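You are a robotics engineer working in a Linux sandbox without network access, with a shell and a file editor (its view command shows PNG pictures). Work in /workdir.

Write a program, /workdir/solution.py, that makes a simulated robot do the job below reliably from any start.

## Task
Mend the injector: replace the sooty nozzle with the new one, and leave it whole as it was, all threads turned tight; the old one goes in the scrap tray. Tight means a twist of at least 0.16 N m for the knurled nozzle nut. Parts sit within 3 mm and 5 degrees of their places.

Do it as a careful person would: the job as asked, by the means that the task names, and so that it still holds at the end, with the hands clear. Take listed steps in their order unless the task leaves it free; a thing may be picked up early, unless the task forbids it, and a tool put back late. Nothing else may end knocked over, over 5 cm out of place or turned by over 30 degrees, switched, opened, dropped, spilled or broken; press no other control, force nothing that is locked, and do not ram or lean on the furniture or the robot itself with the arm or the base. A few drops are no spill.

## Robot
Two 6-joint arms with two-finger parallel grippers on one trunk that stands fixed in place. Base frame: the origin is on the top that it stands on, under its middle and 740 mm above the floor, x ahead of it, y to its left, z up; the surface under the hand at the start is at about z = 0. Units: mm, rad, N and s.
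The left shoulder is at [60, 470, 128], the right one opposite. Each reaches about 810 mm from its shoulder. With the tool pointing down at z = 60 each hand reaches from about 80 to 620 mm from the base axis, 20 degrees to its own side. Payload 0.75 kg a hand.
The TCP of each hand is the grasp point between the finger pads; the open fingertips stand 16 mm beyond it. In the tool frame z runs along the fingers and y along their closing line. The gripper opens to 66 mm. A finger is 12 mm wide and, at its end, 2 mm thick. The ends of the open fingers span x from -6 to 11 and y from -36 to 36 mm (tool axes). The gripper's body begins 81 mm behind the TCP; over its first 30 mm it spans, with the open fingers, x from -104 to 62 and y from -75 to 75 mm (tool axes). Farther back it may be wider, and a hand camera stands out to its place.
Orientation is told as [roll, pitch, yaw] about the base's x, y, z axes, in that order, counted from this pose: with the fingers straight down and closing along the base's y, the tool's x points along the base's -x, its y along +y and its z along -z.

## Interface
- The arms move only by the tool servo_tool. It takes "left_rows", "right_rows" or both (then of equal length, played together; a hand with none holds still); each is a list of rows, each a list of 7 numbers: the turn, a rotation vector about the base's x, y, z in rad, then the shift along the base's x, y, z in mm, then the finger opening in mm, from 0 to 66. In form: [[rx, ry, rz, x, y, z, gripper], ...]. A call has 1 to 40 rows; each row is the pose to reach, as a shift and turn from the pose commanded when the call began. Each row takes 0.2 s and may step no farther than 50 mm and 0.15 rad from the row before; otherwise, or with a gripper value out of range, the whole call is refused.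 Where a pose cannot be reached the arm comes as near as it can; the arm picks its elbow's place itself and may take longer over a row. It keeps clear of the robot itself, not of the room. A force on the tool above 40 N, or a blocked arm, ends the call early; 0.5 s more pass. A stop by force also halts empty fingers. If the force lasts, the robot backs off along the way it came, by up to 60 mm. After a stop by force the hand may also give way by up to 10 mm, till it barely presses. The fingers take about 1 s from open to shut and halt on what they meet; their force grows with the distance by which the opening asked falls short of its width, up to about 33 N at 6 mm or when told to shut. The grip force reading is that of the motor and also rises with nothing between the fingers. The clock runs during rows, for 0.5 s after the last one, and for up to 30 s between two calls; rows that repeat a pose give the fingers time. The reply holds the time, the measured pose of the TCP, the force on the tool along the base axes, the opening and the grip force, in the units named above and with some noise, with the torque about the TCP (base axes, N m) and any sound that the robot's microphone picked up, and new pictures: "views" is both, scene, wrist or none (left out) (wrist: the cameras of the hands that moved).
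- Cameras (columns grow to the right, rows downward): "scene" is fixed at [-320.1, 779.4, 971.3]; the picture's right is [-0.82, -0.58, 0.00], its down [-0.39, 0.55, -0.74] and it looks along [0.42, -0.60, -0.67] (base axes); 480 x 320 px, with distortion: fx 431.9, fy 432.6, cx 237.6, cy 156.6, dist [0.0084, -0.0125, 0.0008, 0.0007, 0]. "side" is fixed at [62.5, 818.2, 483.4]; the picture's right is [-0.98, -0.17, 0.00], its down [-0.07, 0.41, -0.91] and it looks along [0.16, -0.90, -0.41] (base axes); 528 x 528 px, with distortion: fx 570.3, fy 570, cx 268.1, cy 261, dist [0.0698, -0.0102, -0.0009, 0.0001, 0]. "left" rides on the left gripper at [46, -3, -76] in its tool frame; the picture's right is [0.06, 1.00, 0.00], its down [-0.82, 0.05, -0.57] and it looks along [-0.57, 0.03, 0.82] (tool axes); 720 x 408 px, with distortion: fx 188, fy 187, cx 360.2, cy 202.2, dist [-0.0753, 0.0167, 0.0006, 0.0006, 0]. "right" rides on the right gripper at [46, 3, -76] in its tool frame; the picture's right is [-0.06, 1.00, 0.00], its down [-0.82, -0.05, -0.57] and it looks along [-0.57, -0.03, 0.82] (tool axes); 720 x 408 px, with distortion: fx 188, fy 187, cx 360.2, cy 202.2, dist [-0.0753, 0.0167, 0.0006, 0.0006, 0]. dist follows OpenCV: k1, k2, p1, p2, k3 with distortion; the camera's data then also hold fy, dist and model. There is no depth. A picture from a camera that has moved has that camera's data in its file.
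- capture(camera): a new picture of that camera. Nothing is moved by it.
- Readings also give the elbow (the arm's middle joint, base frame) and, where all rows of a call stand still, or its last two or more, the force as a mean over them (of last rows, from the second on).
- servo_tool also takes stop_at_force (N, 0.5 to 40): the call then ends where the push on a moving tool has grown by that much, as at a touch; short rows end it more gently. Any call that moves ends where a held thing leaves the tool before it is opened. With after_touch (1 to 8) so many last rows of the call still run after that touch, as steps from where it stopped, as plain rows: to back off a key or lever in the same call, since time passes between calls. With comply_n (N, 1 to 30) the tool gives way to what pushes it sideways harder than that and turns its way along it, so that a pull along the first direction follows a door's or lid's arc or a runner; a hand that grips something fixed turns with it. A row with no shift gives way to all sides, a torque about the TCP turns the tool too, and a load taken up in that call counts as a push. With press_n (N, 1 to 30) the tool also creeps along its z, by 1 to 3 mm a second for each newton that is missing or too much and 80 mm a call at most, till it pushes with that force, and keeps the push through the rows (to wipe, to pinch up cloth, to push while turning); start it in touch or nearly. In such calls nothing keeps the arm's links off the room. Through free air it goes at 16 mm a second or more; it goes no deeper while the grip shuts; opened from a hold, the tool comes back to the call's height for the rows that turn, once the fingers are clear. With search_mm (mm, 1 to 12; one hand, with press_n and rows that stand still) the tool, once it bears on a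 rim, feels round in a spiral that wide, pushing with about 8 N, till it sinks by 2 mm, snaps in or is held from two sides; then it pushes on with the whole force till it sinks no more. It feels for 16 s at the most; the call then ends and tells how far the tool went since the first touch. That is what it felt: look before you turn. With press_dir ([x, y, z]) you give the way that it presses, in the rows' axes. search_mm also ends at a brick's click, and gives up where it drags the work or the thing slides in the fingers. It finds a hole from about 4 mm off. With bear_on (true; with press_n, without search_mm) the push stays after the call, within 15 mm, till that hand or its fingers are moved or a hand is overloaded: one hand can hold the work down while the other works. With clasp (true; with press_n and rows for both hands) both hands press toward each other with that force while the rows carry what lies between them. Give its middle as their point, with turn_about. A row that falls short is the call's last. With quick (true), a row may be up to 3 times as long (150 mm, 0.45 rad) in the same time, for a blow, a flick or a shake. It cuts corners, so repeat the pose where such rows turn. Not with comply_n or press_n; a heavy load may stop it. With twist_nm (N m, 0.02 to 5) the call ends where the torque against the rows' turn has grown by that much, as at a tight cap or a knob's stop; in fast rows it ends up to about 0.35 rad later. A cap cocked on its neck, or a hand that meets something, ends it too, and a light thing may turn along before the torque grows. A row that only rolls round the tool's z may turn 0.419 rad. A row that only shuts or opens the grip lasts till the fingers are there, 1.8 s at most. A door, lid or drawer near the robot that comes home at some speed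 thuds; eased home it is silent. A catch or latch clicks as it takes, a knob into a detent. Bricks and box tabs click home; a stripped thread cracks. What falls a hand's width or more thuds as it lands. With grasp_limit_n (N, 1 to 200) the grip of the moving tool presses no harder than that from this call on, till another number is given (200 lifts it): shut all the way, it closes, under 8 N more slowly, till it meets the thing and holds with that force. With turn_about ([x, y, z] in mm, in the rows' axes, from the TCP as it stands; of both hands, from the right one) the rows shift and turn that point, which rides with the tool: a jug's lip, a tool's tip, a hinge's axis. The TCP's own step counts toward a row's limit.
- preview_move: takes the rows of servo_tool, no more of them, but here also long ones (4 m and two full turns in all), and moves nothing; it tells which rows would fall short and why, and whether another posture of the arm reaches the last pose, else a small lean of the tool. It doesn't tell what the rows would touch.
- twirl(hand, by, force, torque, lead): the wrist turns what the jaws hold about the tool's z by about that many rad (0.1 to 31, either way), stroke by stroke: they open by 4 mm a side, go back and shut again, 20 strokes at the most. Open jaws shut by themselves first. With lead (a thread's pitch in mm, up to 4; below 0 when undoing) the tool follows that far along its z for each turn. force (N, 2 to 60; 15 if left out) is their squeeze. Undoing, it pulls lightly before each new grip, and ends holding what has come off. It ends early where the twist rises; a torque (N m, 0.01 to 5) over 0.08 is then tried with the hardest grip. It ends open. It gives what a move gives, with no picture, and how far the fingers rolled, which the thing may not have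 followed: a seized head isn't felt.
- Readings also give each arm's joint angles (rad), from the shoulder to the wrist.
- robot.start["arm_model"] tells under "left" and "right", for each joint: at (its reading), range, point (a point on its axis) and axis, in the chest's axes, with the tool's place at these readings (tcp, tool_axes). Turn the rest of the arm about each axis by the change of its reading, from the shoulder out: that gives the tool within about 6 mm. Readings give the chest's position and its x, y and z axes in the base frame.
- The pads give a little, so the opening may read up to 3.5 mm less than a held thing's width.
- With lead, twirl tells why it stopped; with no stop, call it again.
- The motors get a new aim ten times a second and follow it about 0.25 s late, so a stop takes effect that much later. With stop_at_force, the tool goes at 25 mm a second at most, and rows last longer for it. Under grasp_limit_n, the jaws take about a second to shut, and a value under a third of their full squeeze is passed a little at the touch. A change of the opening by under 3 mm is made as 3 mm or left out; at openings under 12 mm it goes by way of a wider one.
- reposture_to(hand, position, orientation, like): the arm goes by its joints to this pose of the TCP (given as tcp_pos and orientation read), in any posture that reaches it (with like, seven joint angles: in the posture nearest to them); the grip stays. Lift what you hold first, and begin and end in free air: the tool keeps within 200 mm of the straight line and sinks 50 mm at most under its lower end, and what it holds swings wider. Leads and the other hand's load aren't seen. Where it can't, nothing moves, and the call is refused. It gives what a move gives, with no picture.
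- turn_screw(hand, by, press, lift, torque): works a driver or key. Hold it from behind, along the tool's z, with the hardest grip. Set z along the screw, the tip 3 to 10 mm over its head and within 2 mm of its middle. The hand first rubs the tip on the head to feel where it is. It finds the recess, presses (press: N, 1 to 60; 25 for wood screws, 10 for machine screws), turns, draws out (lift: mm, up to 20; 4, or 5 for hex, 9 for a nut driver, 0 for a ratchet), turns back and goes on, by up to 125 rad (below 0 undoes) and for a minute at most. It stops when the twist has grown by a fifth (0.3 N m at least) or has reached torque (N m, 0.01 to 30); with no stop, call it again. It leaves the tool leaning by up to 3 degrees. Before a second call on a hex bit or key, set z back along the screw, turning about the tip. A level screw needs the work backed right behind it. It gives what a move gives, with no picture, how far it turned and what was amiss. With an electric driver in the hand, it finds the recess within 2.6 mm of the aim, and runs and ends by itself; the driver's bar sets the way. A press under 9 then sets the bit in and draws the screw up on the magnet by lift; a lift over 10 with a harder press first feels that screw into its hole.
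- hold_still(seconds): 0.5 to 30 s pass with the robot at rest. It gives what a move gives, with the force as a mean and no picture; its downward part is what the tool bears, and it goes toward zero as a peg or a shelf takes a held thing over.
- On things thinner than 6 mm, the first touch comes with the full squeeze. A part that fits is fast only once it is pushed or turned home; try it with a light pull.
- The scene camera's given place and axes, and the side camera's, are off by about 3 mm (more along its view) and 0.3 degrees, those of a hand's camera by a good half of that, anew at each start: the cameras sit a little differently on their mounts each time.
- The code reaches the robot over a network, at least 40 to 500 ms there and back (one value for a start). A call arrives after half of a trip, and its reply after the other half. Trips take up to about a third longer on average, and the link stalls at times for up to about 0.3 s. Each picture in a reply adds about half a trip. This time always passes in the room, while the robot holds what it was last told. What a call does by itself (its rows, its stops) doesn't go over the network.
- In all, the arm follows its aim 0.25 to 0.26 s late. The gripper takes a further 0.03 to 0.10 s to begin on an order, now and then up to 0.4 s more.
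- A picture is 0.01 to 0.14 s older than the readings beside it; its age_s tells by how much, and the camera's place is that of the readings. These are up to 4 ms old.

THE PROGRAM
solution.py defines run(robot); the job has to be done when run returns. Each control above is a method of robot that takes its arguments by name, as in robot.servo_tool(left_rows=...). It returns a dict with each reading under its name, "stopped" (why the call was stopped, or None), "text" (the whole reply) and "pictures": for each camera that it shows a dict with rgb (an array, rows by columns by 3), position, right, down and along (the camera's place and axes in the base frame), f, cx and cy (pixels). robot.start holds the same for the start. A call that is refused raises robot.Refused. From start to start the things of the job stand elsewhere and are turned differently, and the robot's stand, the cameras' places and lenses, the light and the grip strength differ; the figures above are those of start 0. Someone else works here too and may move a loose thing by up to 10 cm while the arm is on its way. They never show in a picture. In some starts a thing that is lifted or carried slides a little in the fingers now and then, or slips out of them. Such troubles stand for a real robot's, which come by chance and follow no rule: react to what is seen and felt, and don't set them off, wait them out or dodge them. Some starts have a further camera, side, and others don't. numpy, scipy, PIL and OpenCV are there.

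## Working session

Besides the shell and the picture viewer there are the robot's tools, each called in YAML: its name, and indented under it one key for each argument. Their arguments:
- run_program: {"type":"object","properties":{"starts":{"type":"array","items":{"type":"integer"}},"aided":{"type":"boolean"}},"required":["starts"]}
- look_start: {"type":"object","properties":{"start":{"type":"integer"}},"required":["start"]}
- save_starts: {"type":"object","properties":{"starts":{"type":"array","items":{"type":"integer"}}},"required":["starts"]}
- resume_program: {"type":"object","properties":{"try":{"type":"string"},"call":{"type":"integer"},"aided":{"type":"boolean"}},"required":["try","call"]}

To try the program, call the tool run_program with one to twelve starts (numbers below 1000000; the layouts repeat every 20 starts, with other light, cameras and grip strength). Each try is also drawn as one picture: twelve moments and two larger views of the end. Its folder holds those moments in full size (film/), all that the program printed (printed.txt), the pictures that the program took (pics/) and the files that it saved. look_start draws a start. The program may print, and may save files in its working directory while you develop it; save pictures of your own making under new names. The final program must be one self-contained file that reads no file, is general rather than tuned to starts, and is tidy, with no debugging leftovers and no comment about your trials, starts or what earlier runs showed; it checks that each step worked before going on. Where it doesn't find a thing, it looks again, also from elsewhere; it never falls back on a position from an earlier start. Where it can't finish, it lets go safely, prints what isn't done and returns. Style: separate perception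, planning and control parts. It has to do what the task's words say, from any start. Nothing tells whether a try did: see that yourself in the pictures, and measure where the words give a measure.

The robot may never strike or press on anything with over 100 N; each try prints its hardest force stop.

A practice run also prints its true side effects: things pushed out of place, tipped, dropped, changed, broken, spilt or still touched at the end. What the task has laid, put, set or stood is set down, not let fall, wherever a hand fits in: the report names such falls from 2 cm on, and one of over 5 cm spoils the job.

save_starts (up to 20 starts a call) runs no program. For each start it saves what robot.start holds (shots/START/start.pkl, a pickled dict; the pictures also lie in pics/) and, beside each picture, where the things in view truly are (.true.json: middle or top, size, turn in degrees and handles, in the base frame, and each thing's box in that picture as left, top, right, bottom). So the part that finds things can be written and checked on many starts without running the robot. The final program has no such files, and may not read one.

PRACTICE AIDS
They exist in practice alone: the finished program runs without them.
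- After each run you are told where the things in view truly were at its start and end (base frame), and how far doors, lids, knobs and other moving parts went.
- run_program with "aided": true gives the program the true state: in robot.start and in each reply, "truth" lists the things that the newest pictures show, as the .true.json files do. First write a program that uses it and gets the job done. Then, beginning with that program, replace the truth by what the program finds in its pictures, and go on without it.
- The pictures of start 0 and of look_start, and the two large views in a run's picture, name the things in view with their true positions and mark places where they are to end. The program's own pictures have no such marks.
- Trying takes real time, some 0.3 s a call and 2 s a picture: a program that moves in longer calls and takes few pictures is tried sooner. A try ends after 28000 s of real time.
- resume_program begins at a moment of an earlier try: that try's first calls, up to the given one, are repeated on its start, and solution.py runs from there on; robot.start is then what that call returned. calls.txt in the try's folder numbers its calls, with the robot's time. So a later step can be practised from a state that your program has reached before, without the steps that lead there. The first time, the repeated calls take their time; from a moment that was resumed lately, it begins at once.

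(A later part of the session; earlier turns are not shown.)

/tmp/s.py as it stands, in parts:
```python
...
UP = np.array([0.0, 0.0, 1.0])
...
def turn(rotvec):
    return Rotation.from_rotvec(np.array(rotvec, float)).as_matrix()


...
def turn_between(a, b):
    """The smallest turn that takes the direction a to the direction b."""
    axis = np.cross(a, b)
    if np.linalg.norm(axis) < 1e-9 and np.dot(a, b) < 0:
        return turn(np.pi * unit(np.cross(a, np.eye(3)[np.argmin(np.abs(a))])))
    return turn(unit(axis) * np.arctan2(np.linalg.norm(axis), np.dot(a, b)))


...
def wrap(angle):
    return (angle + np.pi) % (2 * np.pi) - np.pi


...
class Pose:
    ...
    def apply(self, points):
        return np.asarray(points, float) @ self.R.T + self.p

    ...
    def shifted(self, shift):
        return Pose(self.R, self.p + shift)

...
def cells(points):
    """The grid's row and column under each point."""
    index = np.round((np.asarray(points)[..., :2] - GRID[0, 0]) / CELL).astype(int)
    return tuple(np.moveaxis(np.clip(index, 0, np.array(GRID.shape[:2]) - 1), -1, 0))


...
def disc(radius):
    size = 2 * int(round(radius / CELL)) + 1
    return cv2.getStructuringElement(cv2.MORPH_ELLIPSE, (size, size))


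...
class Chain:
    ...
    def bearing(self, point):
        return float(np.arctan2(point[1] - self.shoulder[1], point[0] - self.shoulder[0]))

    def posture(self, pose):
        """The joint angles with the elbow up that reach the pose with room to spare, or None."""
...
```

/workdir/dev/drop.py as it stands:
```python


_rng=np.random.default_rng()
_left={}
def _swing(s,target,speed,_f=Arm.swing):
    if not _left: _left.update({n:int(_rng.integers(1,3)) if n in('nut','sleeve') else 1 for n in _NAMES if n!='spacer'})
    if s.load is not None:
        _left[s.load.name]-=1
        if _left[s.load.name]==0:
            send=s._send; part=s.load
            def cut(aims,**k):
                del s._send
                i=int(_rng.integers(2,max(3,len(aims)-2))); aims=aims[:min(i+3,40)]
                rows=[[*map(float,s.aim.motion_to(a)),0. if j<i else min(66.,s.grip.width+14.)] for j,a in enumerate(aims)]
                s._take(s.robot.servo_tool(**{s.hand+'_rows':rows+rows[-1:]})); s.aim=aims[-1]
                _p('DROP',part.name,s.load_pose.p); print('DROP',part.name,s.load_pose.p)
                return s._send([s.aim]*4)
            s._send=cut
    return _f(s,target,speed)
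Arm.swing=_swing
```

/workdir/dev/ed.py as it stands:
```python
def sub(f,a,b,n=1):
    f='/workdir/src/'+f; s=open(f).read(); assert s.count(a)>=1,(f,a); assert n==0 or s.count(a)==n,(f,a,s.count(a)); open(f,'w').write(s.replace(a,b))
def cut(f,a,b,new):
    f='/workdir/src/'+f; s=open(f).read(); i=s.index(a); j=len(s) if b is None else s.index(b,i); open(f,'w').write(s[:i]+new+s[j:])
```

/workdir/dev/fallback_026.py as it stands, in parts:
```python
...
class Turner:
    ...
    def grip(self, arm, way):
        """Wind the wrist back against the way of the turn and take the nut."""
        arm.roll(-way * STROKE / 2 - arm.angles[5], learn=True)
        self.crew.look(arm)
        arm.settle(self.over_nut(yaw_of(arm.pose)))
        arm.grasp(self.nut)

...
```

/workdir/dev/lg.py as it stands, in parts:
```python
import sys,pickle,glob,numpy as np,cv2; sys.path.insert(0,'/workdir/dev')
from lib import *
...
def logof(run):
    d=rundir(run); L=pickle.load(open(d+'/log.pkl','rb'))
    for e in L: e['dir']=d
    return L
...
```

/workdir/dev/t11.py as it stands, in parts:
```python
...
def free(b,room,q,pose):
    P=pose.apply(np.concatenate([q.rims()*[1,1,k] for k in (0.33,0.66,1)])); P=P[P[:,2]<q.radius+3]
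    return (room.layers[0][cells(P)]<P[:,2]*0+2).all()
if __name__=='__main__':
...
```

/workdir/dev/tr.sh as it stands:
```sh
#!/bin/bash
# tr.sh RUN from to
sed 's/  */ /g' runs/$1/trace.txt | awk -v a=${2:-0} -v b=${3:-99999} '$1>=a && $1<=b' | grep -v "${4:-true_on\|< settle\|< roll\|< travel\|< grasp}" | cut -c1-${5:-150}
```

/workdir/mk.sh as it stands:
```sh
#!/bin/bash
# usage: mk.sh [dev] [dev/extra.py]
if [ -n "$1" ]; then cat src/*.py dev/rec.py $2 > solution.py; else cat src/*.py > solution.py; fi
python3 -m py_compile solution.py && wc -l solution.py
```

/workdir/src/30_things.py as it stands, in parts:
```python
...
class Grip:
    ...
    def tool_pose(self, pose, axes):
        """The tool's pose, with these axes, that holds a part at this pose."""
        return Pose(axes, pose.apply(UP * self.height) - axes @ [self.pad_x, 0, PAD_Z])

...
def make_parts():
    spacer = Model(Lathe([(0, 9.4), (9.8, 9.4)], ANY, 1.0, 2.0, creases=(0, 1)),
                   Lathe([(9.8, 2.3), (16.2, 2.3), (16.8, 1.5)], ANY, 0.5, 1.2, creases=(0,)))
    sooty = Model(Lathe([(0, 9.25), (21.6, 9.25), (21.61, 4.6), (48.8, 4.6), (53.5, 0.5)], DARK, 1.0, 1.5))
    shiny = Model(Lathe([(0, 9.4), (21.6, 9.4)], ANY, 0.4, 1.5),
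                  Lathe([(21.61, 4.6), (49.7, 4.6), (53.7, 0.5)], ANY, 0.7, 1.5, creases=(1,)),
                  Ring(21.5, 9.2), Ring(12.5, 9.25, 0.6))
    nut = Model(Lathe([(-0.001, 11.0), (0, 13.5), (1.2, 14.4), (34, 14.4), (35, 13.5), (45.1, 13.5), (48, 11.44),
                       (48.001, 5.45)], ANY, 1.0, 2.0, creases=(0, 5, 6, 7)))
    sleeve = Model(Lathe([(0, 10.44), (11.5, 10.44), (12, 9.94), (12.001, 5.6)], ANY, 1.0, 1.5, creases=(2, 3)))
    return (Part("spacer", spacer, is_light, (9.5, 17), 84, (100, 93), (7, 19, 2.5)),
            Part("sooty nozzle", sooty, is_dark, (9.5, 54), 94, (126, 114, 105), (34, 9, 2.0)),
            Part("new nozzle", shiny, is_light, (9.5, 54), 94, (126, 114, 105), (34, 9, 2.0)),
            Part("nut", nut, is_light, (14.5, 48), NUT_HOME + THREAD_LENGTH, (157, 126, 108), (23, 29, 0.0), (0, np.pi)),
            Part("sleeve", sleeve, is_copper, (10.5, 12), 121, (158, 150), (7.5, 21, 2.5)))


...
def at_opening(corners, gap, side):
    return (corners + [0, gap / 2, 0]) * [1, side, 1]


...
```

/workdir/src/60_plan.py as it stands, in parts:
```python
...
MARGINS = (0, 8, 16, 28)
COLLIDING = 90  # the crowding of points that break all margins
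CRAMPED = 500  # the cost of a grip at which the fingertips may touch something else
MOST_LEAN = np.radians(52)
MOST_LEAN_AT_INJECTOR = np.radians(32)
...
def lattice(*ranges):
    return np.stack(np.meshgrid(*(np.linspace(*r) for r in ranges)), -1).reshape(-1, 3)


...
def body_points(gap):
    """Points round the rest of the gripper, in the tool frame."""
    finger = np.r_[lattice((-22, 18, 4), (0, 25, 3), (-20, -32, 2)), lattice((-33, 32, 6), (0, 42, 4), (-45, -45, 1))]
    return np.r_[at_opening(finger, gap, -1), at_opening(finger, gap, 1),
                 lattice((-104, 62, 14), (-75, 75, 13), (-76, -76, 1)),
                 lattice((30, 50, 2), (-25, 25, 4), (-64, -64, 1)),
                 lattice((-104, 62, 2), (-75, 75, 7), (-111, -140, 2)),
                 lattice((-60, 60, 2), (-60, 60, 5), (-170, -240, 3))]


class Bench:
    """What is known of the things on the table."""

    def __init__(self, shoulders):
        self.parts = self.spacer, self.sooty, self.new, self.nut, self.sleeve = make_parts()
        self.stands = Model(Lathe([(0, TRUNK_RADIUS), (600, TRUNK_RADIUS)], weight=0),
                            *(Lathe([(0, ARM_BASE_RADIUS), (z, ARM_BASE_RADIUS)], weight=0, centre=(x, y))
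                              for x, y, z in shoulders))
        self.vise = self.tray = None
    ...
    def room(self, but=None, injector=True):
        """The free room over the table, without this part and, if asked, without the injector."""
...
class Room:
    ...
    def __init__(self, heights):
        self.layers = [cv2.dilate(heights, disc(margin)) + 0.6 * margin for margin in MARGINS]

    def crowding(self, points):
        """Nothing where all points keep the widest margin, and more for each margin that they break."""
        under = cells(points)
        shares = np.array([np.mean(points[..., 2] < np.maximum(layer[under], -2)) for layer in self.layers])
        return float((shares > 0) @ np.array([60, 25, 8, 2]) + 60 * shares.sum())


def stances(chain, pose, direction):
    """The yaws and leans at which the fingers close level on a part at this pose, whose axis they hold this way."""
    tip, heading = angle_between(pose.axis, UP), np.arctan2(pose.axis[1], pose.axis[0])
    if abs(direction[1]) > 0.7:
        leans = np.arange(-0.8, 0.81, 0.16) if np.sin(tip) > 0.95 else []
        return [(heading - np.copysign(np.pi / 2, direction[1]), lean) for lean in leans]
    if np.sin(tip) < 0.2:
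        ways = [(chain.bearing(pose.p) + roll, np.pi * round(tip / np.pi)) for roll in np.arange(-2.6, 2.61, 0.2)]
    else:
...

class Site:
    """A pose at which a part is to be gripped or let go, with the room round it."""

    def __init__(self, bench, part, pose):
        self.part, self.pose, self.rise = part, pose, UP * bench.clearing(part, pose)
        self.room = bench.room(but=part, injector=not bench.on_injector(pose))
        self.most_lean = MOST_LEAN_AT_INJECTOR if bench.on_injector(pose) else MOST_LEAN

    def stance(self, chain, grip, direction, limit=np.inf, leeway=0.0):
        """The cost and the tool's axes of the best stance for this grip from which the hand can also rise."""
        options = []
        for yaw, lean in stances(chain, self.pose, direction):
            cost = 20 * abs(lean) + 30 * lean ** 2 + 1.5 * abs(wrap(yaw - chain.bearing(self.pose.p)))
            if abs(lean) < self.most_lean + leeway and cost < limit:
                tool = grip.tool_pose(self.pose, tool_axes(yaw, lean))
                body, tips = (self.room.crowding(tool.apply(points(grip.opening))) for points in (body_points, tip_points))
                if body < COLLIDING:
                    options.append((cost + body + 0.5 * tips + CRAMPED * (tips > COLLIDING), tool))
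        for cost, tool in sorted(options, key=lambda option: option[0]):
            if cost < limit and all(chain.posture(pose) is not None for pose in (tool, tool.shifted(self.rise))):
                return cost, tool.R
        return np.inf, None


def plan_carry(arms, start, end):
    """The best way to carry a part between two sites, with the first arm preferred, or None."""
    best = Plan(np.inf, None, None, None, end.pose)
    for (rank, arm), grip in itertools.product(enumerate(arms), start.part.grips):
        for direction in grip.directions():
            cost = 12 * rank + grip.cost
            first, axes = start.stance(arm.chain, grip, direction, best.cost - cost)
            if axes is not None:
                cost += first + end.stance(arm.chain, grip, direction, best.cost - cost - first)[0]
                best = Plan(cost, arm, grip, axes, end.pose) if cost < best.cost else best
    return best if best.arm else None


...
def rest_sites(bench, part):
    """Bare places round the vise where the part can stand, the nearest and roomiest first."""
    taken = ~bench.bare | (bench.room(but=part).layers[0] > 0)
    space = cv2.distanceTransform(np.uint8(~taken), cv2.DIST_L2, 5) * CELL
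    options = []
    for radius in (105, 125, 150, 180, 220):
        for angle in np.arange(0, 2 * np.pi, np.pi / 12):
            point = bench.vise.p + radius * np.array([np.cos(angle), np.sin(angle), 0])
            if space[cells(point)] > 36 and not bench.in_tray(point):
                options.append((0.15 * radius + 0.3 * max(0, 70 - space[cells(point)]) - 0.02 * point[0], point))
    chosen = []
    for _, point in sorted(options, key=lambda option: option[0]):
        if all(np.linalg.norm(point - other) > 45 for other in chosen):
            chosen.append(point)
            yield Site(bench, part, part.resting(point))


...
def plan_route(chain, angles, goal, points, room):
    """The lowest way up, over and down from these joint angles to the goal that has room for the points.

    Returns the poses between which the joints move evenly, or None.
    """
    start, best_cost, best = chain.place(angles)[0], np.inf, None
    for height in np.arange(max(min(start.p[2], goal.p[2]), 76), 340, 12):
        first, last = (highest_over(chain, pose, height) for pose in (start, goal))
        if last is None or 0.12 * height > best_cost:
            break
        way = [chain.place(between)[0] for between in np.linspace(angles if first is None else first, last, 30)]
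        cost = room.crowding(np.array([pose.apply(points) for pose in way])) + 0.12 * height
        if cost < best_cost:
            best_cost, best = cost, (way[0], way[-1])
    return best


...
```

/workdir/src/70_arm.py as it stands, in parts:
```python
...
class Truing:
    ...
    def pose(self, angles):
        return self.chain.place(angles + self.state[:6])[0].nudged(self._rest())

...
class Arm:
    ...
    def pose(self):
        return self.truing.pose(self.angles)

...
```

View /workdir/v/a.png

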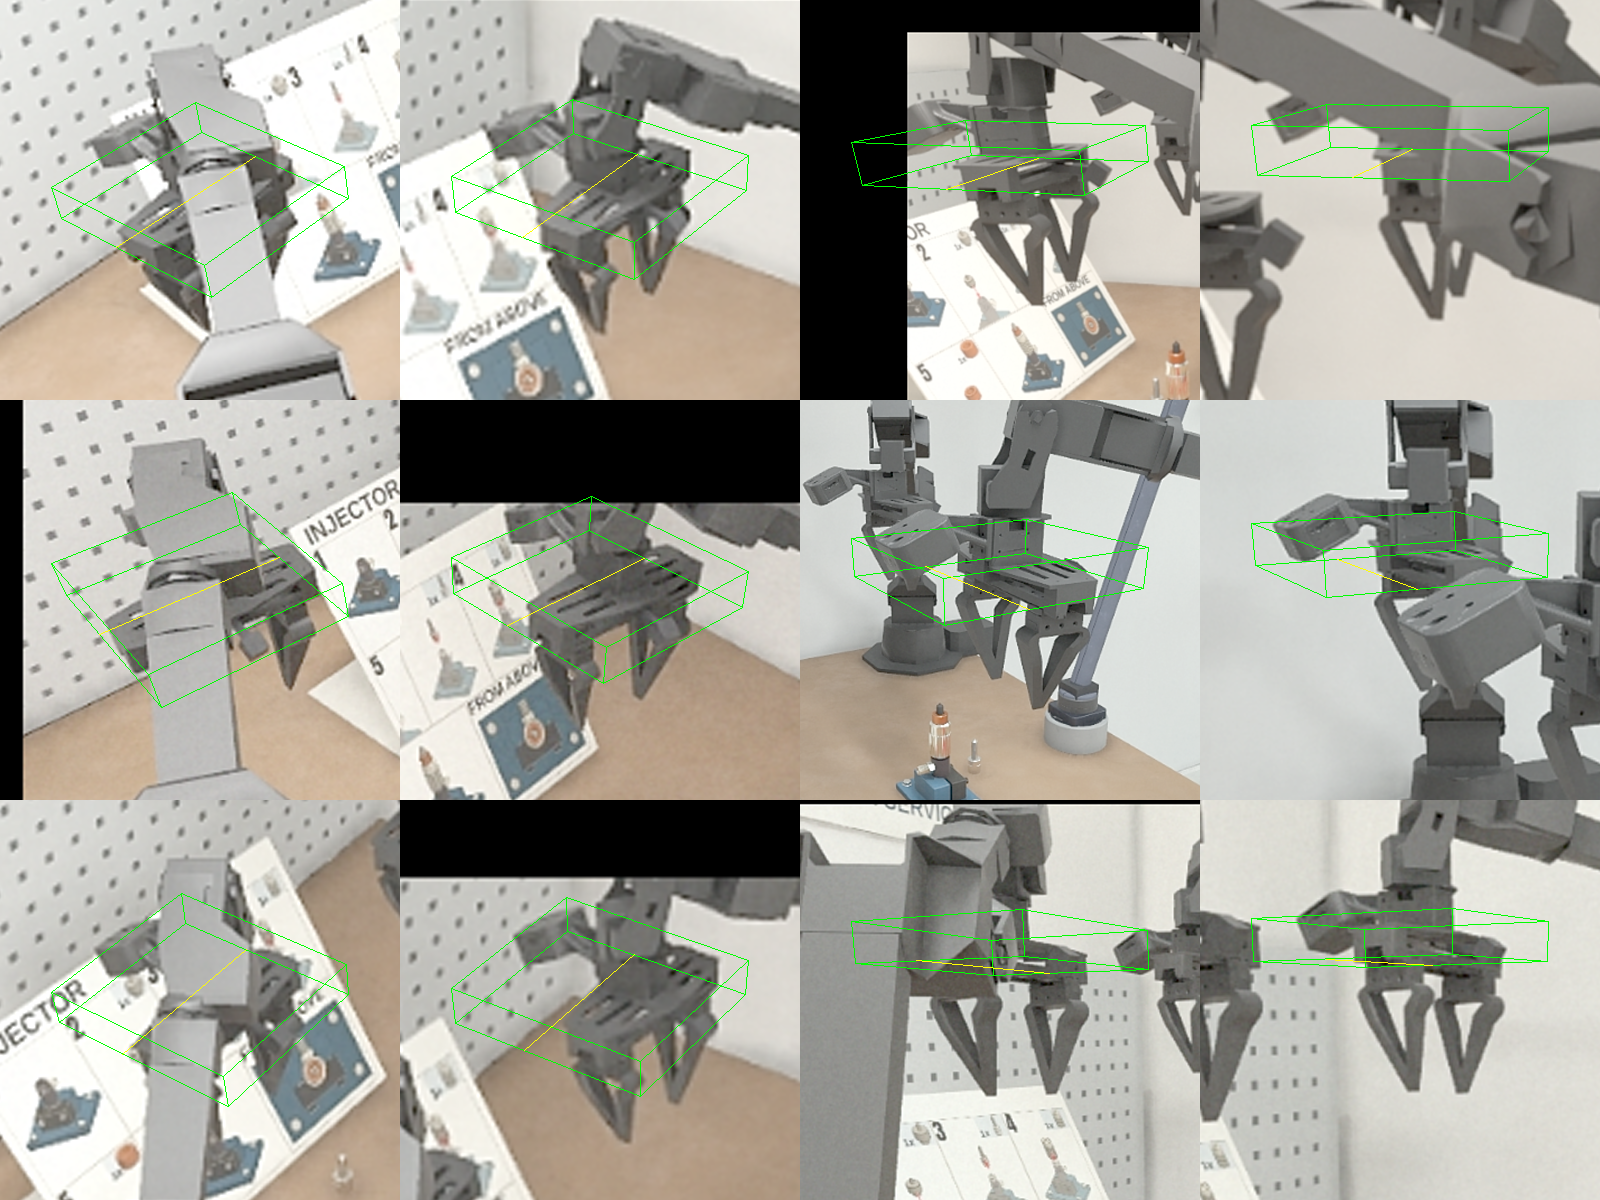

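```bash
cd /workdir && python3 - <<'E'
import sys; sys.path.insert(0,'/workdir/dev')
from ed import *
cut('60_plan.py','''    return np.r_[at_opening(finger, gap, -1), at_opening(finger, gap, 1),
''','class Bench','''    rail = lattice((-36, 36, 6), (-85, 85, 13), (-76, -100, 2))
    hand_camera = lattice((36, 62, 3), (-20, 20, 4), (-64, -90, 2))
    top_camera = lattice((-112, -48, 6), (-28, 28, 5), (-84, -150, 3))
    wrist = lattice((-50, 50, 3), (-50, 50, 3), (-130, -240, 4))
    return np.r_[at_opening(finger, gap, -1), at_opening(finger, gap, 1), rail, hand_camera, top_camera, wrist]


''')
E
./mk.sh dev; cd dev; time python3 t11.py 0 027_start120 027_start122 027_start123 027_start128 023_start61 023_start62
```

```text
2267 solution.py
start120 | nut*[451  18] 112 1s | new*[201  58] 710L 17s | sle[195  28] 177EL 4s | soo[309 186] 30nL 1s | nut*[198  86] 678EL 14s | new[282 -89] 97L 5s | sle[ 69 105] 749nL 15s | soo*[253 138] 115nL 2s
start122 | nut[282  72] 92L 4s | new[143 108] 185EL 5s | sle*[223   2] 689EL 17s | soo*[ 206 -160] 138nL 1s | nut[ 224 -112] 127EL 4s | new[ 63 107] 173L 4s | sle[ 346 -386] 175L 5s | soo[ 279 -179] 50L 1s
start123 | nut[ 346 -128] 196nL 3s | new*[190 -92] 778EL 12s | sle*[347  11] 756EL 11s | soo*[361 -30] NONE 10s | nut[ 328 -127] 115 1s | new*[299 -39] NONE 11s | sle[ 205 -281] 97L 3s | soo*[300  80] 60nL 1s
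start128 | nut*[346 162] 332nL 3s | new*[238  11] 710EL 16s | sle*[126  52] NONE 15s | soo[ 159 -234] 104L 2s | nut*[327  70] 709EL 16s | new*[332  35] NONE 14s | sle[335  77] NONE 13s | soo[177 189] 23L 1s
start61 | nut[ 217 -115] 84 2s | new*[243 -23] 136EL 4s | sle[277 -83] 85 2s | soo*[168  29] 125EL 1s | nut*[201 146] 259EL 4s | new[250 -84] 114 2s | sle[232 -67] 107L 4s | soo*[340   5] 659nL 16s
start62 | nut[133 299] 221EL 4s | new[  25 -270] 75 2s | sle*[ 165 -114] 751L 13s | soo[  15 -197] 48L 2s | nut[ 258 -301] 75L 4s | new*[238  56] 181L 5s | sle[ 290 -308] 78 2s | soo[ 55 -88] 76nL 1s
15 of 48
real	5m4.304s
user	4m51.536s
sys	0m8.958s
```

```bash
cd /workdir && python3 - <<'E'
import sys; sys.path.insert(0,'/workdir/dev')
from ed import *
f='60_plan.py'
cut(f,'    def crowding','class Site','''    def crowding(self, points):
        """Nothing where a set of points keeps the widest margin, and more for each margin that it breaks."""
        shares = np.mean(points[..., 2:] < self.layers[cells(points)], axis=-2)
        return (shares > 0) @ np.array([60, 25, 8, 2]) + 60 * shares.sum(-1)


def stances(pose, direction):
    """The tool's axes, all round the axis of a part at this pose, that hold that axis in this direction."""
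    first = turn_between(direction, pose.axis)
    fingers, down = (np.cross(pose.axis, way) for way in (first[:, 2], -UP))
    lowest = np.arctan2(np.cross(fingers, down) @ pose.axis, fingers @ down)
    return turn(np.outer(lowest + SPINS, pose.axis)) @ first


''')
sub(f,'''        self.layers = [cv2.dilate(heights, disc(margin)) + 0.6 * margin for margin in MARGINS]
''','''        self.layers = np.dstack([np.maximum(cv2.dilate(heights, disc(margin)) + 0.6 * margin, -2) for margin in MARGINS])
''')
sub(f,'bench.room(but=part).layers[0] > 0','bench.room(but=part).layers[..., 0] > 0')
sub(f,'MOST_LEAN = ','SPINS = np.radians(np.arange(-180, 180, 10))\nMOST_SKEW = np.radians(25)  # of the closing line from level\nMOST_LEAN = ')
cut(f,'        options = []\n        for yaw, lean','def plan_carry','''        axes = stances(self.pose, direction)
        lean, askew = np.arccos(np.clip(-axes[:, 2, 2], -1, 1)), np.arcsin(np.abs(axes[:, 2, 1]).clip(0, 1))
        roll = wrap(np.arctan2(-axes[:, 0, 1], axes[:, 1, 1]) - chain.bearing(self.pose.p))
        costs = 20 * lean + 30 * lean ** 2 + 80 * askew + 1.5 * np.abs(roll)
        fit = (lean < self.most_lean + leeway) & (askew < MOST_SKEW) & (costs < limit)
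        tools = [grip.tool_pose(self.pose, R) for R in axes[fit]]
        if tools:
            body, tips = (self.room.crowding(np.array([tool.apply(points(grip.opening)) for tool in tools]))
                          for points in (body_points, tip_points))
            costs = np.where(body < COLLIDING, costs[fit] + body + 0.5 * tips + CRAMPED * (tips > COLLIDING), np.inf)
            for i in np.argsort(costs)[:np.sum(costs < limit)]:
                if all(chain.posture(pose) is not None for pose in (tools[i], tools[i].shifted(self.rise))):
                    return costs[i], tools[i].R
        return np.inf, None


''')
sub(f,'room.crowding(np.array([pose.apply(points) for pose in way]))','room.crowding(np.concatenate([pose.apply(points) for pose in way]))')
E
sed -i 's/room.layers\[0\]\[cells(P)\]/room.layers[...,0][cells(P)]/' dev/t11.py
./mk.sh dev; cd dev; time python3 t11.py 0 027_start120 027_start122 027_start123 027_start128 023_start61 023_start62
```

```text
2265 solution.py
start120 | nut*[451  18] 112 1s | new*[201  58] 220nL 6s | sle[195  28] 182EL 6s | soo[309 186] 30nL 1s | nut*[198  86] 189nL 5s | new[282 -89] 96L 8s | sle[ 69 105] 732nL 25s | soo*[253 138] 87L 1s
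start122 | nut[282  72] 128L 7s | new[143 108] 123EL 6s | sle*[223   2] 679EL 24s | soo[ 182 -142] 61nL 2s | nut[ 224 -112] 158EL 7s | new[ 63 107] 115L 5s | sle[ 346 -386] 89 2s | soo[ 279 -179] 50L 2s
start123 | nut[ 346 -128] 146 1s | new*[190 -92] 761n 20s | sle*[347  11] 757EL 18s | soo*[361 -30] NONE 15s | nut[ 328 -127] 100 1s | new*[299 -39] NONE 16s | sle[ 205 -281] 97L 6s | soo*[300  80] 60nL 1s
start128 | nut*[346 162] 163n 1s | new*[238  11] 709EL 27s | sle*[126  52] NONE 20s | soo[ 159 -234] 104L 2s | nut*[327  70] 282L 5s | new*[332  35] 726EL 22s | sle[335  77] NONE 18s | soo[177 189] 23L 1s
start61 | nut[ 217 -115] 84 2s | new*[243 -23] 157n 2s | sle[277 -83] 85 2s | soo*[168  29] 111EL 2s | nut*[201 146] 249EL 8s | new[250 -84] 111n 2s | sle[232 -67] 141 2s | soo*[340   5] 214nL 8s
start62 | nut[133 299] 228L 6s | new[  25 -270] 75 2s | sle*[ 165 -114] 751L 21s | soo[  15 -197] 48L 2s | nut[ 258 -301] 75L 4s | new*[238  56] 170L 5s | sle[ 290 -308] 79 2s | soo[ 55 -88] 76nL 1s
11 of 48
real	5m58.905s
user	5m53.265s
sys	0m1.647s
```

```bash
cd /workdir && awk 'length>120{print FILENAME": "FNR": "$0}' src/*.py; python3 - <<'E'
import sys; sys.path.insert(0,'/workdir/dev')
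from ed import *
sub('30_things.py','''(157, 126, 108), (23, 29, 0.0), (0, np.pi)),''','''(157, 126, 108), (23, 29, 0.0),
                 ends=(0, np.pi)),''')
sub('60_plan.py','''        self.layers = np.dstack([np.maximum(cv2.dilate(heights, disc(margin)) + 0.6 * margin, -2) for margin in MARGINS])
''','''        self.layers = np.dstack([cv2.dilate(heights, disc(margin)) + 0.6 * margin for margin in MARGINS]).clip(-2)
''')
E
./mk.sh dev dev/drop.py
```

```text
src/30_things.py: 154:             Part("nut", nut, is_light, (14.5, 48), NUT_HOME + THREAD_LENGTH, (157, 126, 108), (23, 29, 0.0), (0, np.pi)),
src/60_plan.py: 134:         self.layers = np.dstack([np.maximum(cv2.dilate(heights, disc(margin)) + 0.6 * margin, -2) for margin in MARGINS])
2286 solution.py
```

run_program:
  starts: [64,65,66,67]
  aided: true

```text
start 64: the program ran to its end; ended at 1299 s after 662 calls; force stops 0; side effects: none; picture: runs/028_start64/film.png
truly, at the start (base frame, mm): new nozzle middle [138.0, -193.0, 27.0], turned -163.0 degrees; copper sealing sleeve middle [225.0, -50.0, 127.0], turned -90.0 degrees; knurled nozzle nut middle [225.0, -50.0, 97.0], turned -90.0 degrees; sooty nozzle middle [225.0, -50.0, 121.0], turned -90.0 degrees; scrap top [137.0, 132.0, 4.0], turned -125.0 degrees; leaflet middle [433.0, -92.0, 133.0], turned -80.0 degrees; scrap tray middle [137.0, 132.0, 13.0], turned -125.0 degrees
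truly, at the end (base frame, mm): nozzle spacer middle [269.0, -120.0, 11.0], turned 82.0 degrees; new nozzle middle [242.0, -148.0, 14.0], turned -127.0 degrees; copper sealing sleeve middle [223.0, -181.0, 6.0], turned -114.0 degrees; knurled nozzle nut middle [263.0, -156.0, 14.0], turned 69.0 degrees; sooty nozzle middle [131.0, 123.0, 14.0], turned 68.0 degrees; scrap top [132.0, 124.0, 4.0], turned -122.0 degrees; drive gear middle [320.0, 514.0, 29.0], turned -90.0 degrees; pump vane middle [240.0, 493.0, 16.0], turned -90.0 degrees; pump vane middle [240.0, 531.0, 16.0], turned -90.0 degrees; brass thumb nut middle [170.0, 520.0, 8.0], turned -90.0 degrees; vane rack middle [240.0, 550.0, 6.0], turned -90.0 degrees; shaft rack middle [320.0, 550.0, 13.0], turned -90.0 degrees; leaflet middle [433.0, -92.0, 133.0], turned -80.0 degrees; scrap tray middle [132.0, 124.0, 13.0], turned -122.0 degrees
DROP nut [140.8 -93.  181. ]
While trying to take the nut off: the nut is not in the fingers.
DROP sooty nozzle [201.5 -11.1 121.1]
While trying to put the sooty nozzle in the scrap tray: the sooty nozzle is not in the fingers.
DROP new nozzle [ 174.2 -125.8  110.2]
While trying to put the new nozzle on: the new nozzle is not in the fingers.
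While trying to put the nut on: the nut is not in the fingers.
While trying to look the injector over: the new nozzle is not in its place.
While trying to put the new nozzle on: something is in the way of the fingers at the new nozzle.
While trying to put the new nozzle on: the new nozzle is not in its place.
While trying to put the new nozzle on: the new nozzle is not in its place.
While trying to put the new nozzle on: something is in the way of the fingers at the new nozzle.
While trying to put the new nozzle on: something is in the way of the fingers at the new nozzle.
While trying to put the new nozzle on: the new nozzle is not in its place.
While trying to put the new nozzle on: something is in the way of the fingers at the new nozzle.
While trying to put the new nozzle on: the new nozzle is not in its place.
While trying to put the new nozzle on: the new nozzle is not in its place.
While trying to put the new nozzle on: the new nozzle is not in its place.
Stopped, as too much has gone wrong. Not done: find the new nozzle; look the injector over; put the new nozzle on; put the nut on; turn the nut tight; put the sleeve on.
time 1298 calls 662 pics 192 cpu 365

start 65: the program ran to its end; ended at 563 s after 249 calls; force stops 0; side effects: none; picture: runs/028_start65/film.png
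truly, at the start (base frame, mm): new nozzle middle [127.0, -104.0, 27.0], turned 177.0 degrees; copper sealing sleeve middle [225.0, -100.0, 127.0], turned -90.0 degrees; knurled nozzle nut middle [225.0, -100.0, 97.0], turned -90.0 degrees; sooty nozzle middle [225.0, -100.0, 121.0], turned -90.0 degrees; scrap top [157.0, 115.0, 4.0], turned -74.0 degrees; drive gear middle [320.0, 464.0, 29.0], turned -90.0 degrees; pump rotor middle [320.0, 536.0, 26.0], turned -90.0 degrees; shaft rack middle [320.0, 500.0, 13.0], turned -90.0 degrees; pump vane middle [240.0, 481.0, 16.0], turned -90.0 degrees; pump vane middle [240.0, 443.0, 16.0], turned -90.0 degrees; vane rack middle [240.0, 500.0, 6.0], turned -90.0 degrees; brass thumb nut middle [170.0, 470.0, 8.0], turned -90.0 degrees; feed pump block middle [250.0, 700.0, 41.0], turned -90.0 degrees; leaflet middle [515.0, -82.0, 133.0], turned -79.0 degrees; leaflet middle [528.0, 700.0, 133.0], turned -90.0 degrees
truly, at the end (base frame, mm): nozzle spacer middle [225.0, -100.0, 90.0], turned -90.0 degrees; new nozzle middle [127.0, -104.0, 27.0], turned 177.0 degrees; copper sealing sleeve middle [333.0, -167.0, 6.0], turned -40.0 degrees; knurled nozzle nut middle [224.0, -194.0, 14.0], turned 23.0 degrees; sooty nozzle middle [218.0, -164.0, 19.0], turned 18.0 degrees; scrap top [157.0, 115.0, 4.0], turned -74.0 degrees; drive gear middle [320.0, 464.0, 29.0], turned -90.0 degrees; pump vane middle [240.0, 443.0, 16.0], turned -90.0 degrees; pump vane middle [240.0, 481.0, 16.0], turned -90.0 degrees; pump rotor middle [320.0, 536.0, 26.0], turned -90.0 degrees; shaft rack middle [320.0, 500.0, 13.0], turned -90.0 degrees; vane rack middle [240.0, 500.0, 6.0], turned -90.0 degrees; feed pump block middle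 [250.0, 700.0, 41.0], turned -90.0 degrees; scrap tray middle [157.0, 115.0, 13.0], turned -74.0 degrees
DROP nut [ 238.1 -161.4  183.8]
While trying to take the nut off: the nut is not in the fingers.
While trying to look the injector over: the sooty nozzle is not in its place.
Stopped, as the sooty nozzle was not found. Not done: find the sooty nozzle; look the injector over; put the sooty nozzle in the scrap tray; put the new nozzle on; put the nut on; turn the nut tight; put the sleeve on.
time 562 calls 249 pics 79 cpu 119

start 66: the program ran to its end; ended at 1358 s after 751 calls; force stops 0; side effects: none; picture: runs/028_start66/film.png
truly, at the start (base frame, mm): new nozzle middle [342.0, -105.0, 27.0], turned -79.0 degrees; copper sealing sleeve middle [225.0, 0.0, 127.0], turned -90.0 degrees; knurled nozzle nut middle [225.0, 0.0, 97.0], turned -90.0 degrees; sooty nozzle middle [225.0, 0.0, 121.0], turned -90.0 degrees; scrap top [111.0, 202.0, 4.0], turned -110.0 degrees; scrap tray middle [111.0, 202.0, 13.0], turned -110.0 degrees; leaflet middle [552.0, -85.0, 133.0], turned -75.0 degrees
truly, at the end (base frame, mm): nozzle spacer middle [161.0, 5.0, 10.0], turned -162.0 degrees; new nozzle middle [225.0, -1.0, 111.0], turned -155.0 degrees; copper sealing sleeve middle [225.0, 0.0, 127.0], turned 38.0 degrees; knurled nozzle nut middle [225.0, 0.0, 97.0], turned 0.0 degrees; sooty nozzle middle [112.0, 204.0, 14.0], turned 67.0 degrees; scrap top [110.0, 201.0, 4.0], turned -110.0 degrees; drive gear middle [320.0, 564.0, 29.0], turned -90.0 degrees; pump vane middle [240.0, 543.0, 16.0], turned -90.0 degrees; pump vane middle [240.0, 581.0, 16.0], turned -90.0 degrees; brass thumb nut middle [170.0, 570.0, 8.0],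 turned -90.0 degrees; vane rack middle [240.0, 600.0, 6.0], turned -90.0 degrees; shaft rack middle [320.0, 600.0, 13.0], turned -90.0 degrees; pump rotor middle [320.0, 636.0, 26.0], turned -90.0 degrees; scrap tray middle [110.0, 201.0, 13.0], turned -110.0 degrees
DROP sleeve [326.1 -25.8 166.2]
While trying to take the sleeve off: the sleeve is not in the fingers.
DROP nut [266.1  -6.9 168.1]
While trying to take the nut off: the nut is not in the fingers.
While trying to look the injector over: the sooty nozzle is not in its place.
DROP sooty nozzle [ 93.9 143.2  73.5]
While trying to put the sooty nozzle in the scrap tray: the sooty nozzle is not in the fingers.
DROP new nozzle [249.8 -15.1 120. ]
While trying to put the new nozzle on: the new nozzle is not in the fingers.
The injector is mended, and the sooty nozzle is in the scrap tray.
time 1358 calls 751 pics 168 cpu 177

start 67: the program ran to its end; ended at 1981 s after 795 calls; force stops 0; side effects: none; picture: runs/028_start67/film.png
truly, at the start (base frame, mm): new nozzle middle [171.0, -62.0, 27.0], turned 21.0 degrees; copper sealing sleeve middle [275.0, -100.0, 127.0], turned -90.0 degrees; knurled nozzle nut middle [275.0, -100.0, 97.0], turned -90.0 degrees; sooty nozzle middle [275.0, -100.0, 121.0], turned -90.0 degrees; scrap top [276.0, 109.0, 4.0], turned -103.0 degrees; drive gear middle [370.0, 464.0, 29.0], turned -90.0 degrees; pump rotor middle [370.0, 536.0, 26.0], turned -90.0 degrees; pump vane middle [290.0, 481.0, 16.0], turned -90.0 degrees; pump vane middle [290.0, 443.0, 16.0], turned -90.0 degrees; shaft rack middle [370.0, 500.0, 13.0], turned -90.0 degrees; vane rack middle [290.0, 500.0, 6.0], turned -90.0 degrees; brass thumb nut middle [220.0,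 470.0, 8.0], turned -90.0 degrees; feed pump block middle [300.0, 700.0, 41.0], turned -90.0 degrees; leaflet middle [562.0, -72.0, 133.0], turned -92.0 degrees; leaflet middle [578.0, 700.0, 133.0], turned -90.0 degrees
truly, at the end (base frame, mm): nozzle spacer middle [275.0, -100.0, 90.0], turned -90.0 degrees; new nozzle middle [253.0, -88.0, 69.0], turned 9.0 degrees; copper sealing sleeve middle [401.0, -102.0, 6.0], turned -14.0 degrees; knurled nozzle nut middle [252.0, -190.0, 14.0], turned -151.0 degrees; sooty nozzle middle [164.0, -92.0, 10.0], turned 134.0 degrees; scrap top [275.0, 110.0, 4.0], turned -103.0 degrees; pump vane middle [290.0, 443.0, 16.0], turned -90.0 degrees; drive gear middle [370.0, 464.0, 29.0], turned -90.0 degrees; vane rack middle [290.0, 500.0, 6.0], turned -90.0 degrees; pump rotor middle [370.0, 536.0, 26.0], turned -90.0 degrees; shaft rack middle [370.0, 500.0, 13.0], turned -90.0 degrees; scrap tray middle [275.0, 110.0, 13.0], turned -103.0 degrees; feed pump block middle [300.0, 700.0, 41.0], turned -90.0 degrees
DROP nut [ 280.3 -173.4  192.4]
While trying to take the nut off: the nut is not in the fingers.
DROP sooty nozzle [280.8  91.7  69.8]
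While trying to put the sooty nozzle in the scrap tray: the sooty nozzle is not in the fingers.
DROP new nozzle [275.4 -92.6 126.9]
While trying to put the new nozzle on: the new nozzle is not in the fingers.
While trying to put the new nozzle on: the new nozzle is not in its place.
While trying to put the new nozzle on: the new nozzle is not in its place.
While trying to put the new nozzle on: the new nozzle is not in its place.
While trying to put the new nozzle on: the new nozzle is not in its place.
While trying to put the new nozzle on: the new nozzle is not in its place.
While trying to put the new nozzle on: the new nozzle is not in its place.
While trying to put the new nozzle on: the new nozzle is not in its place.
While trying to put the new nozzle on: the new nozzle is not in its place.
While trying to put the new nozzle on: the new nozzle is not in its place.
While trying to put the new nozzle on: the new nozzle is not in its place.
While trying to put the new nozzle on: the new nozzle is not in its place.
While trying to put the new nozzle on: the new nozzle is not in its place.
Stopped, as too much has gone wrong. Not done: find the new nozzle; look the injector over; put the new nozzle on; put the nut on; turn the nut tight; put the sleeve on.
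time 1981 calls 795 pics 263 cpu 640
```

```bash
cd /workdir && grep -n 'DROP\|!!\|AIM\|TEXT\|STOP' runs/028_start65/trace.txt | cut -c1-140 | head; t=$(grep DROP runs/028_start65/trace.txt | head -1 | awk '{print $1}'); dev/tr.sh 028_start65 $((t-14)) $((t+75)) "true_on\|< settle\|< roll\|< grasp" 170
```

```text
118:  240 c131      DROP nut [ 238.1 -161.4  183.8]
119:  242 c132      !! travel Mishap('the nut is not in the fingers')
141:  281 c149   !! check_injector Mishap('the sooty nozzle is not in its place')
233:  491 c223     AIM LOST scale 3.3
266:  556 c248    !! find Trouble('the sooty nozzle was not found')
 235 c128 < slide 11 calls 0.90 p [ 234.6 -100.1 187.9] q6 -0.08 miss [0.8 1. 0.9] [ 0.6 -0.3 -0.1] F [0.4, -0.6, -9.6] gap 27.8
 235 c129 #261 true_hold nut sup 0.82 n 82 d [0.1 0.1 0.3] [-0.1 0.1 -0. ] foot [234.7 -99.7 156.4] err [ 0.8 0.4 -1.6] tilt 0.5/0
 235 c129 > place right [ 235. -223.9 0. ]
 235 c129 > bring right [ 235. -223.9 0. ] 34.00
 240 c131 DROP nut [ 238.1 -161.4 183.8]
 242 c132 !! travel Mishap('the nut is not in the fingers')
 243 c133 > recover nut
 243 c133 > find nut 
 243 c133 > overview right 
 247 c134 < travel 1 calls None p [ 227. -161.1 207.9] q6 -1.08 miss [ 0.8 -0.8 -2.7] [-0.4 0.1 -0.1] F [5.4, 9.0, 2.3] gap 65.9
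 249 c136 < travel 1 calls None p [ 165.5 -161.9 214.6] q6 -1.07 miss [0.6 0. 0.4] [-0. 0.1 -0. ] F [0.2, 1.6, 4.7] gap 65.9
 252 c138 < travel 1 calls None p [ 290.1 -161.4 216. ] q6 -1.12 miss [-0.5 -0.5 -1.1] [ 0. -0.2 0.1] F [-5.9, -10.3, -4.0] gap 65.9
 254 c140 < travel 1 calls None p [ 337.6 -163.6 240.7] q6 -1.19 miss [ 2. 1.7 -1.4] [-0. -0.2 0.2] F [5.9, 7.2, 1.4] gap 65.9
 254 c143 > hover nut [ 236.8 -189.9 0. ]
 274 c145 < travel 2 calls None p [ 237.3 -190.7 78.8] q6 -0.14 miss [-0.5 0.8 1.2] [0.2 0.1 0. ] F [1.0, 2.8, 5.9] gap 65.9
 274 c146 #522 identify nut sup 0.77 n 103 d [ 0. 0. -0.2] [0. 0. 0.] foot [ 227.9 -170.7 13.9] err [ 4.3 0.6 -0.1] tilt 90.0/90
 274 c146 < find 13 calls None (array([ 227.9, -170.7, 13.9]), array([ 0.4, -0.9, -0. ]), [224.0, -194.0, 14.0])
 274 c146 > check_injector
 274 c146 > hover sooty nozzle [235. -98.9 94. ]
 281 c148 < travel 2 calls None p [236.5 -97.2 178. ] q6 -0.08 miss [-0.5 -0. 2. ] [ 0.3 -0.1 0.3] F [-6.5, -13.2, -6.9] gap 65.9
 281 c149 #525 spot sooty nozzle sup 0.30 n 58 d [-1.2 -0.9 0.1] [ 0. 0. -0.] foot [233.7 -99.8 94.1] err [ 5.8 63.1 102.1] tilt 0.1/90
 281 c149 !! check_injector Mishap('the sooty nozzle is not in its place')
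 281 c149 > recover sooty nozzle
 281 c149 > hover sooty nozzle [235. -98.9 94. ]
 282 c150 < travel 1 calls None p [234.8 -96.6 178.8] q6 -0.08 miss [ 1.2 -0.5 1.2] [ 0.6 -0.3 -0.3] F [-0.2, -1.1, -7.5] gap 65.9
 282 c151 #528 recover sooty nozzle sup 0.32 n 58 d [-2. -1.2 0.4] [-0. 0.1 -0. ] foot [ 232.9 -100.1 94.4] err [ 5.1 62.8 102.4] tilt 0.1/90
 282 c151 > find sooty nozzle 
 282 c151 > overview right 
 286 c152 < travel 1 calls None p [224.6 -99.3 204.9] q6 -1.15 miss [0.2 0.4 0.3] [-0.1 0.1 -0.1] F [0.5, -1.0, -7.8] gap 65.9
 289 c154 < travel 1 calls None p [163.9 -98.4 215.9] q6 -1.16 miss [-0.8 -0.5 -0.9] [ 0. -0. 0.4] F [-4.9, -10.9, -5.8] gap 65.9
 292 c156 < travel 1 calls None p [285.4 -99. 212.6] q6 -1.18 miss [1.2 0.1 2.3] [ 0.3 -0.4 -0.1] F [-0.7, -4.8, 1.4] gap 65.9
 294 c158 < travel 1 calls None p [335.3 -97.7 241.4] q6 -1.23 miss [ 1.2 -1.2 -2.1] [-0.2 -0.1 0. ] F [-0.2, -1.7, -7.2] gap 65.9
 294 c161 > hover sooty nozzle [192.3 162.7 4. ]
 308 c162 < travel 1 calls None p [ 248.8 -401.9 321.8] q6 -0.35 miss [ 1.2 1.9 -1.8] [-0.4 1.2 -0.2] F [8.1, 4.5, 7.4] gap 65.9
 308 c162 > overview left 
 313 c163 < travel 1 calls None p [198.7 -21.4 197.9] q6 1.29 miss [1.6 2.2 7.4] [-0.9 -0.4 0.2] F [-5.2, 21.0, -6.8] gap 65.9
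 315 c165 < travel 1 calls None p [140.2 -20.3 205.7] q6 1.36 miss [-1.6 1. 9.5] [-1. 0.1 -0.1] F [5.6, -20.1, 2.8] gap 65.9
```

```bash
cd /workdir && sed -n '108,128p' runs/028_start65/trace.txt | sed 's/  */ /g' | grep 'true_on\|true_hold' | cut -c1-120 | head -4; cd dev; python3 - <<'E'
from lg import *
L=logof('028_start65')
for e in L[255:270]:
    t=[x for x in e['truth'] or [] if 'sooty' in x['name']]
    print(e['n'],e['who'],t and (t[0]['centre'],t[0]['tilt']))
E
python3 lg.py 028_start65 f261,f522 2
```

```text
 220 c116 #258 true_on vise sup 0.90 n 117 d [-0.2 0.1 -0.1] [-0. 0. -0.] 
 235 c129 #260 true_on vise sup 0.95 n 138 d [ 0.3 -1. -0. ] [-0.2 -0. -0. ] 
 235 c129 #261 true_hold nut sup 0.82 n 82 d [0.1 0.1 0.3] [-0.1 0.1 -0. ] foot [234.7 -99.7 156.4] err [ 0.8 0.4 -1.6] 
 247 c135 #263 true_on vise sup 0.90 n 158 d [-0.9 -0.9 0.1] [-0.1 0.2 -0.1] 
(111, 'right') spot ([225.0, -100.0, 121.0], 0)
(113, 'right') true_on ([225.0, -100.0, 121.0], 0)
(113, 'right') spot ([225.0, -100.0, 121.0], 0)
(116, 'right') true_on ([225.0, -100.0, 121.0], 0)
(116, 'right') spot ([225.0, -100.0, 121.0], 0)
(129, 'right') true_on ([225.0, -101.0, 121.0], 0)
(129, 'right') true_hold ([225.0, -101.0, 121.0], 0)
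(135, 'right') true_mount ([218.0, -164.0, 19.0], 90)
(135, 'right') true_on ([218.0, -164.0, 19.0], 90)
(137, 'right') true_mount ([218.0, -164.0, 19.0], 90)
(137, 'right') true_on ([218.0, -164.0, 19.0], 90)
(139, 'right') true_mount ([218.0, -164.0, 19.0], 90)
(139, 'right') true_on ([218.0, -164.0, 19.0], 90)
(141, 'right') true_mount ([218.0, -164.0, 19.0], 90)
(141, 'right') true_on ([218.0, -164.0, 19.0], 90)
```

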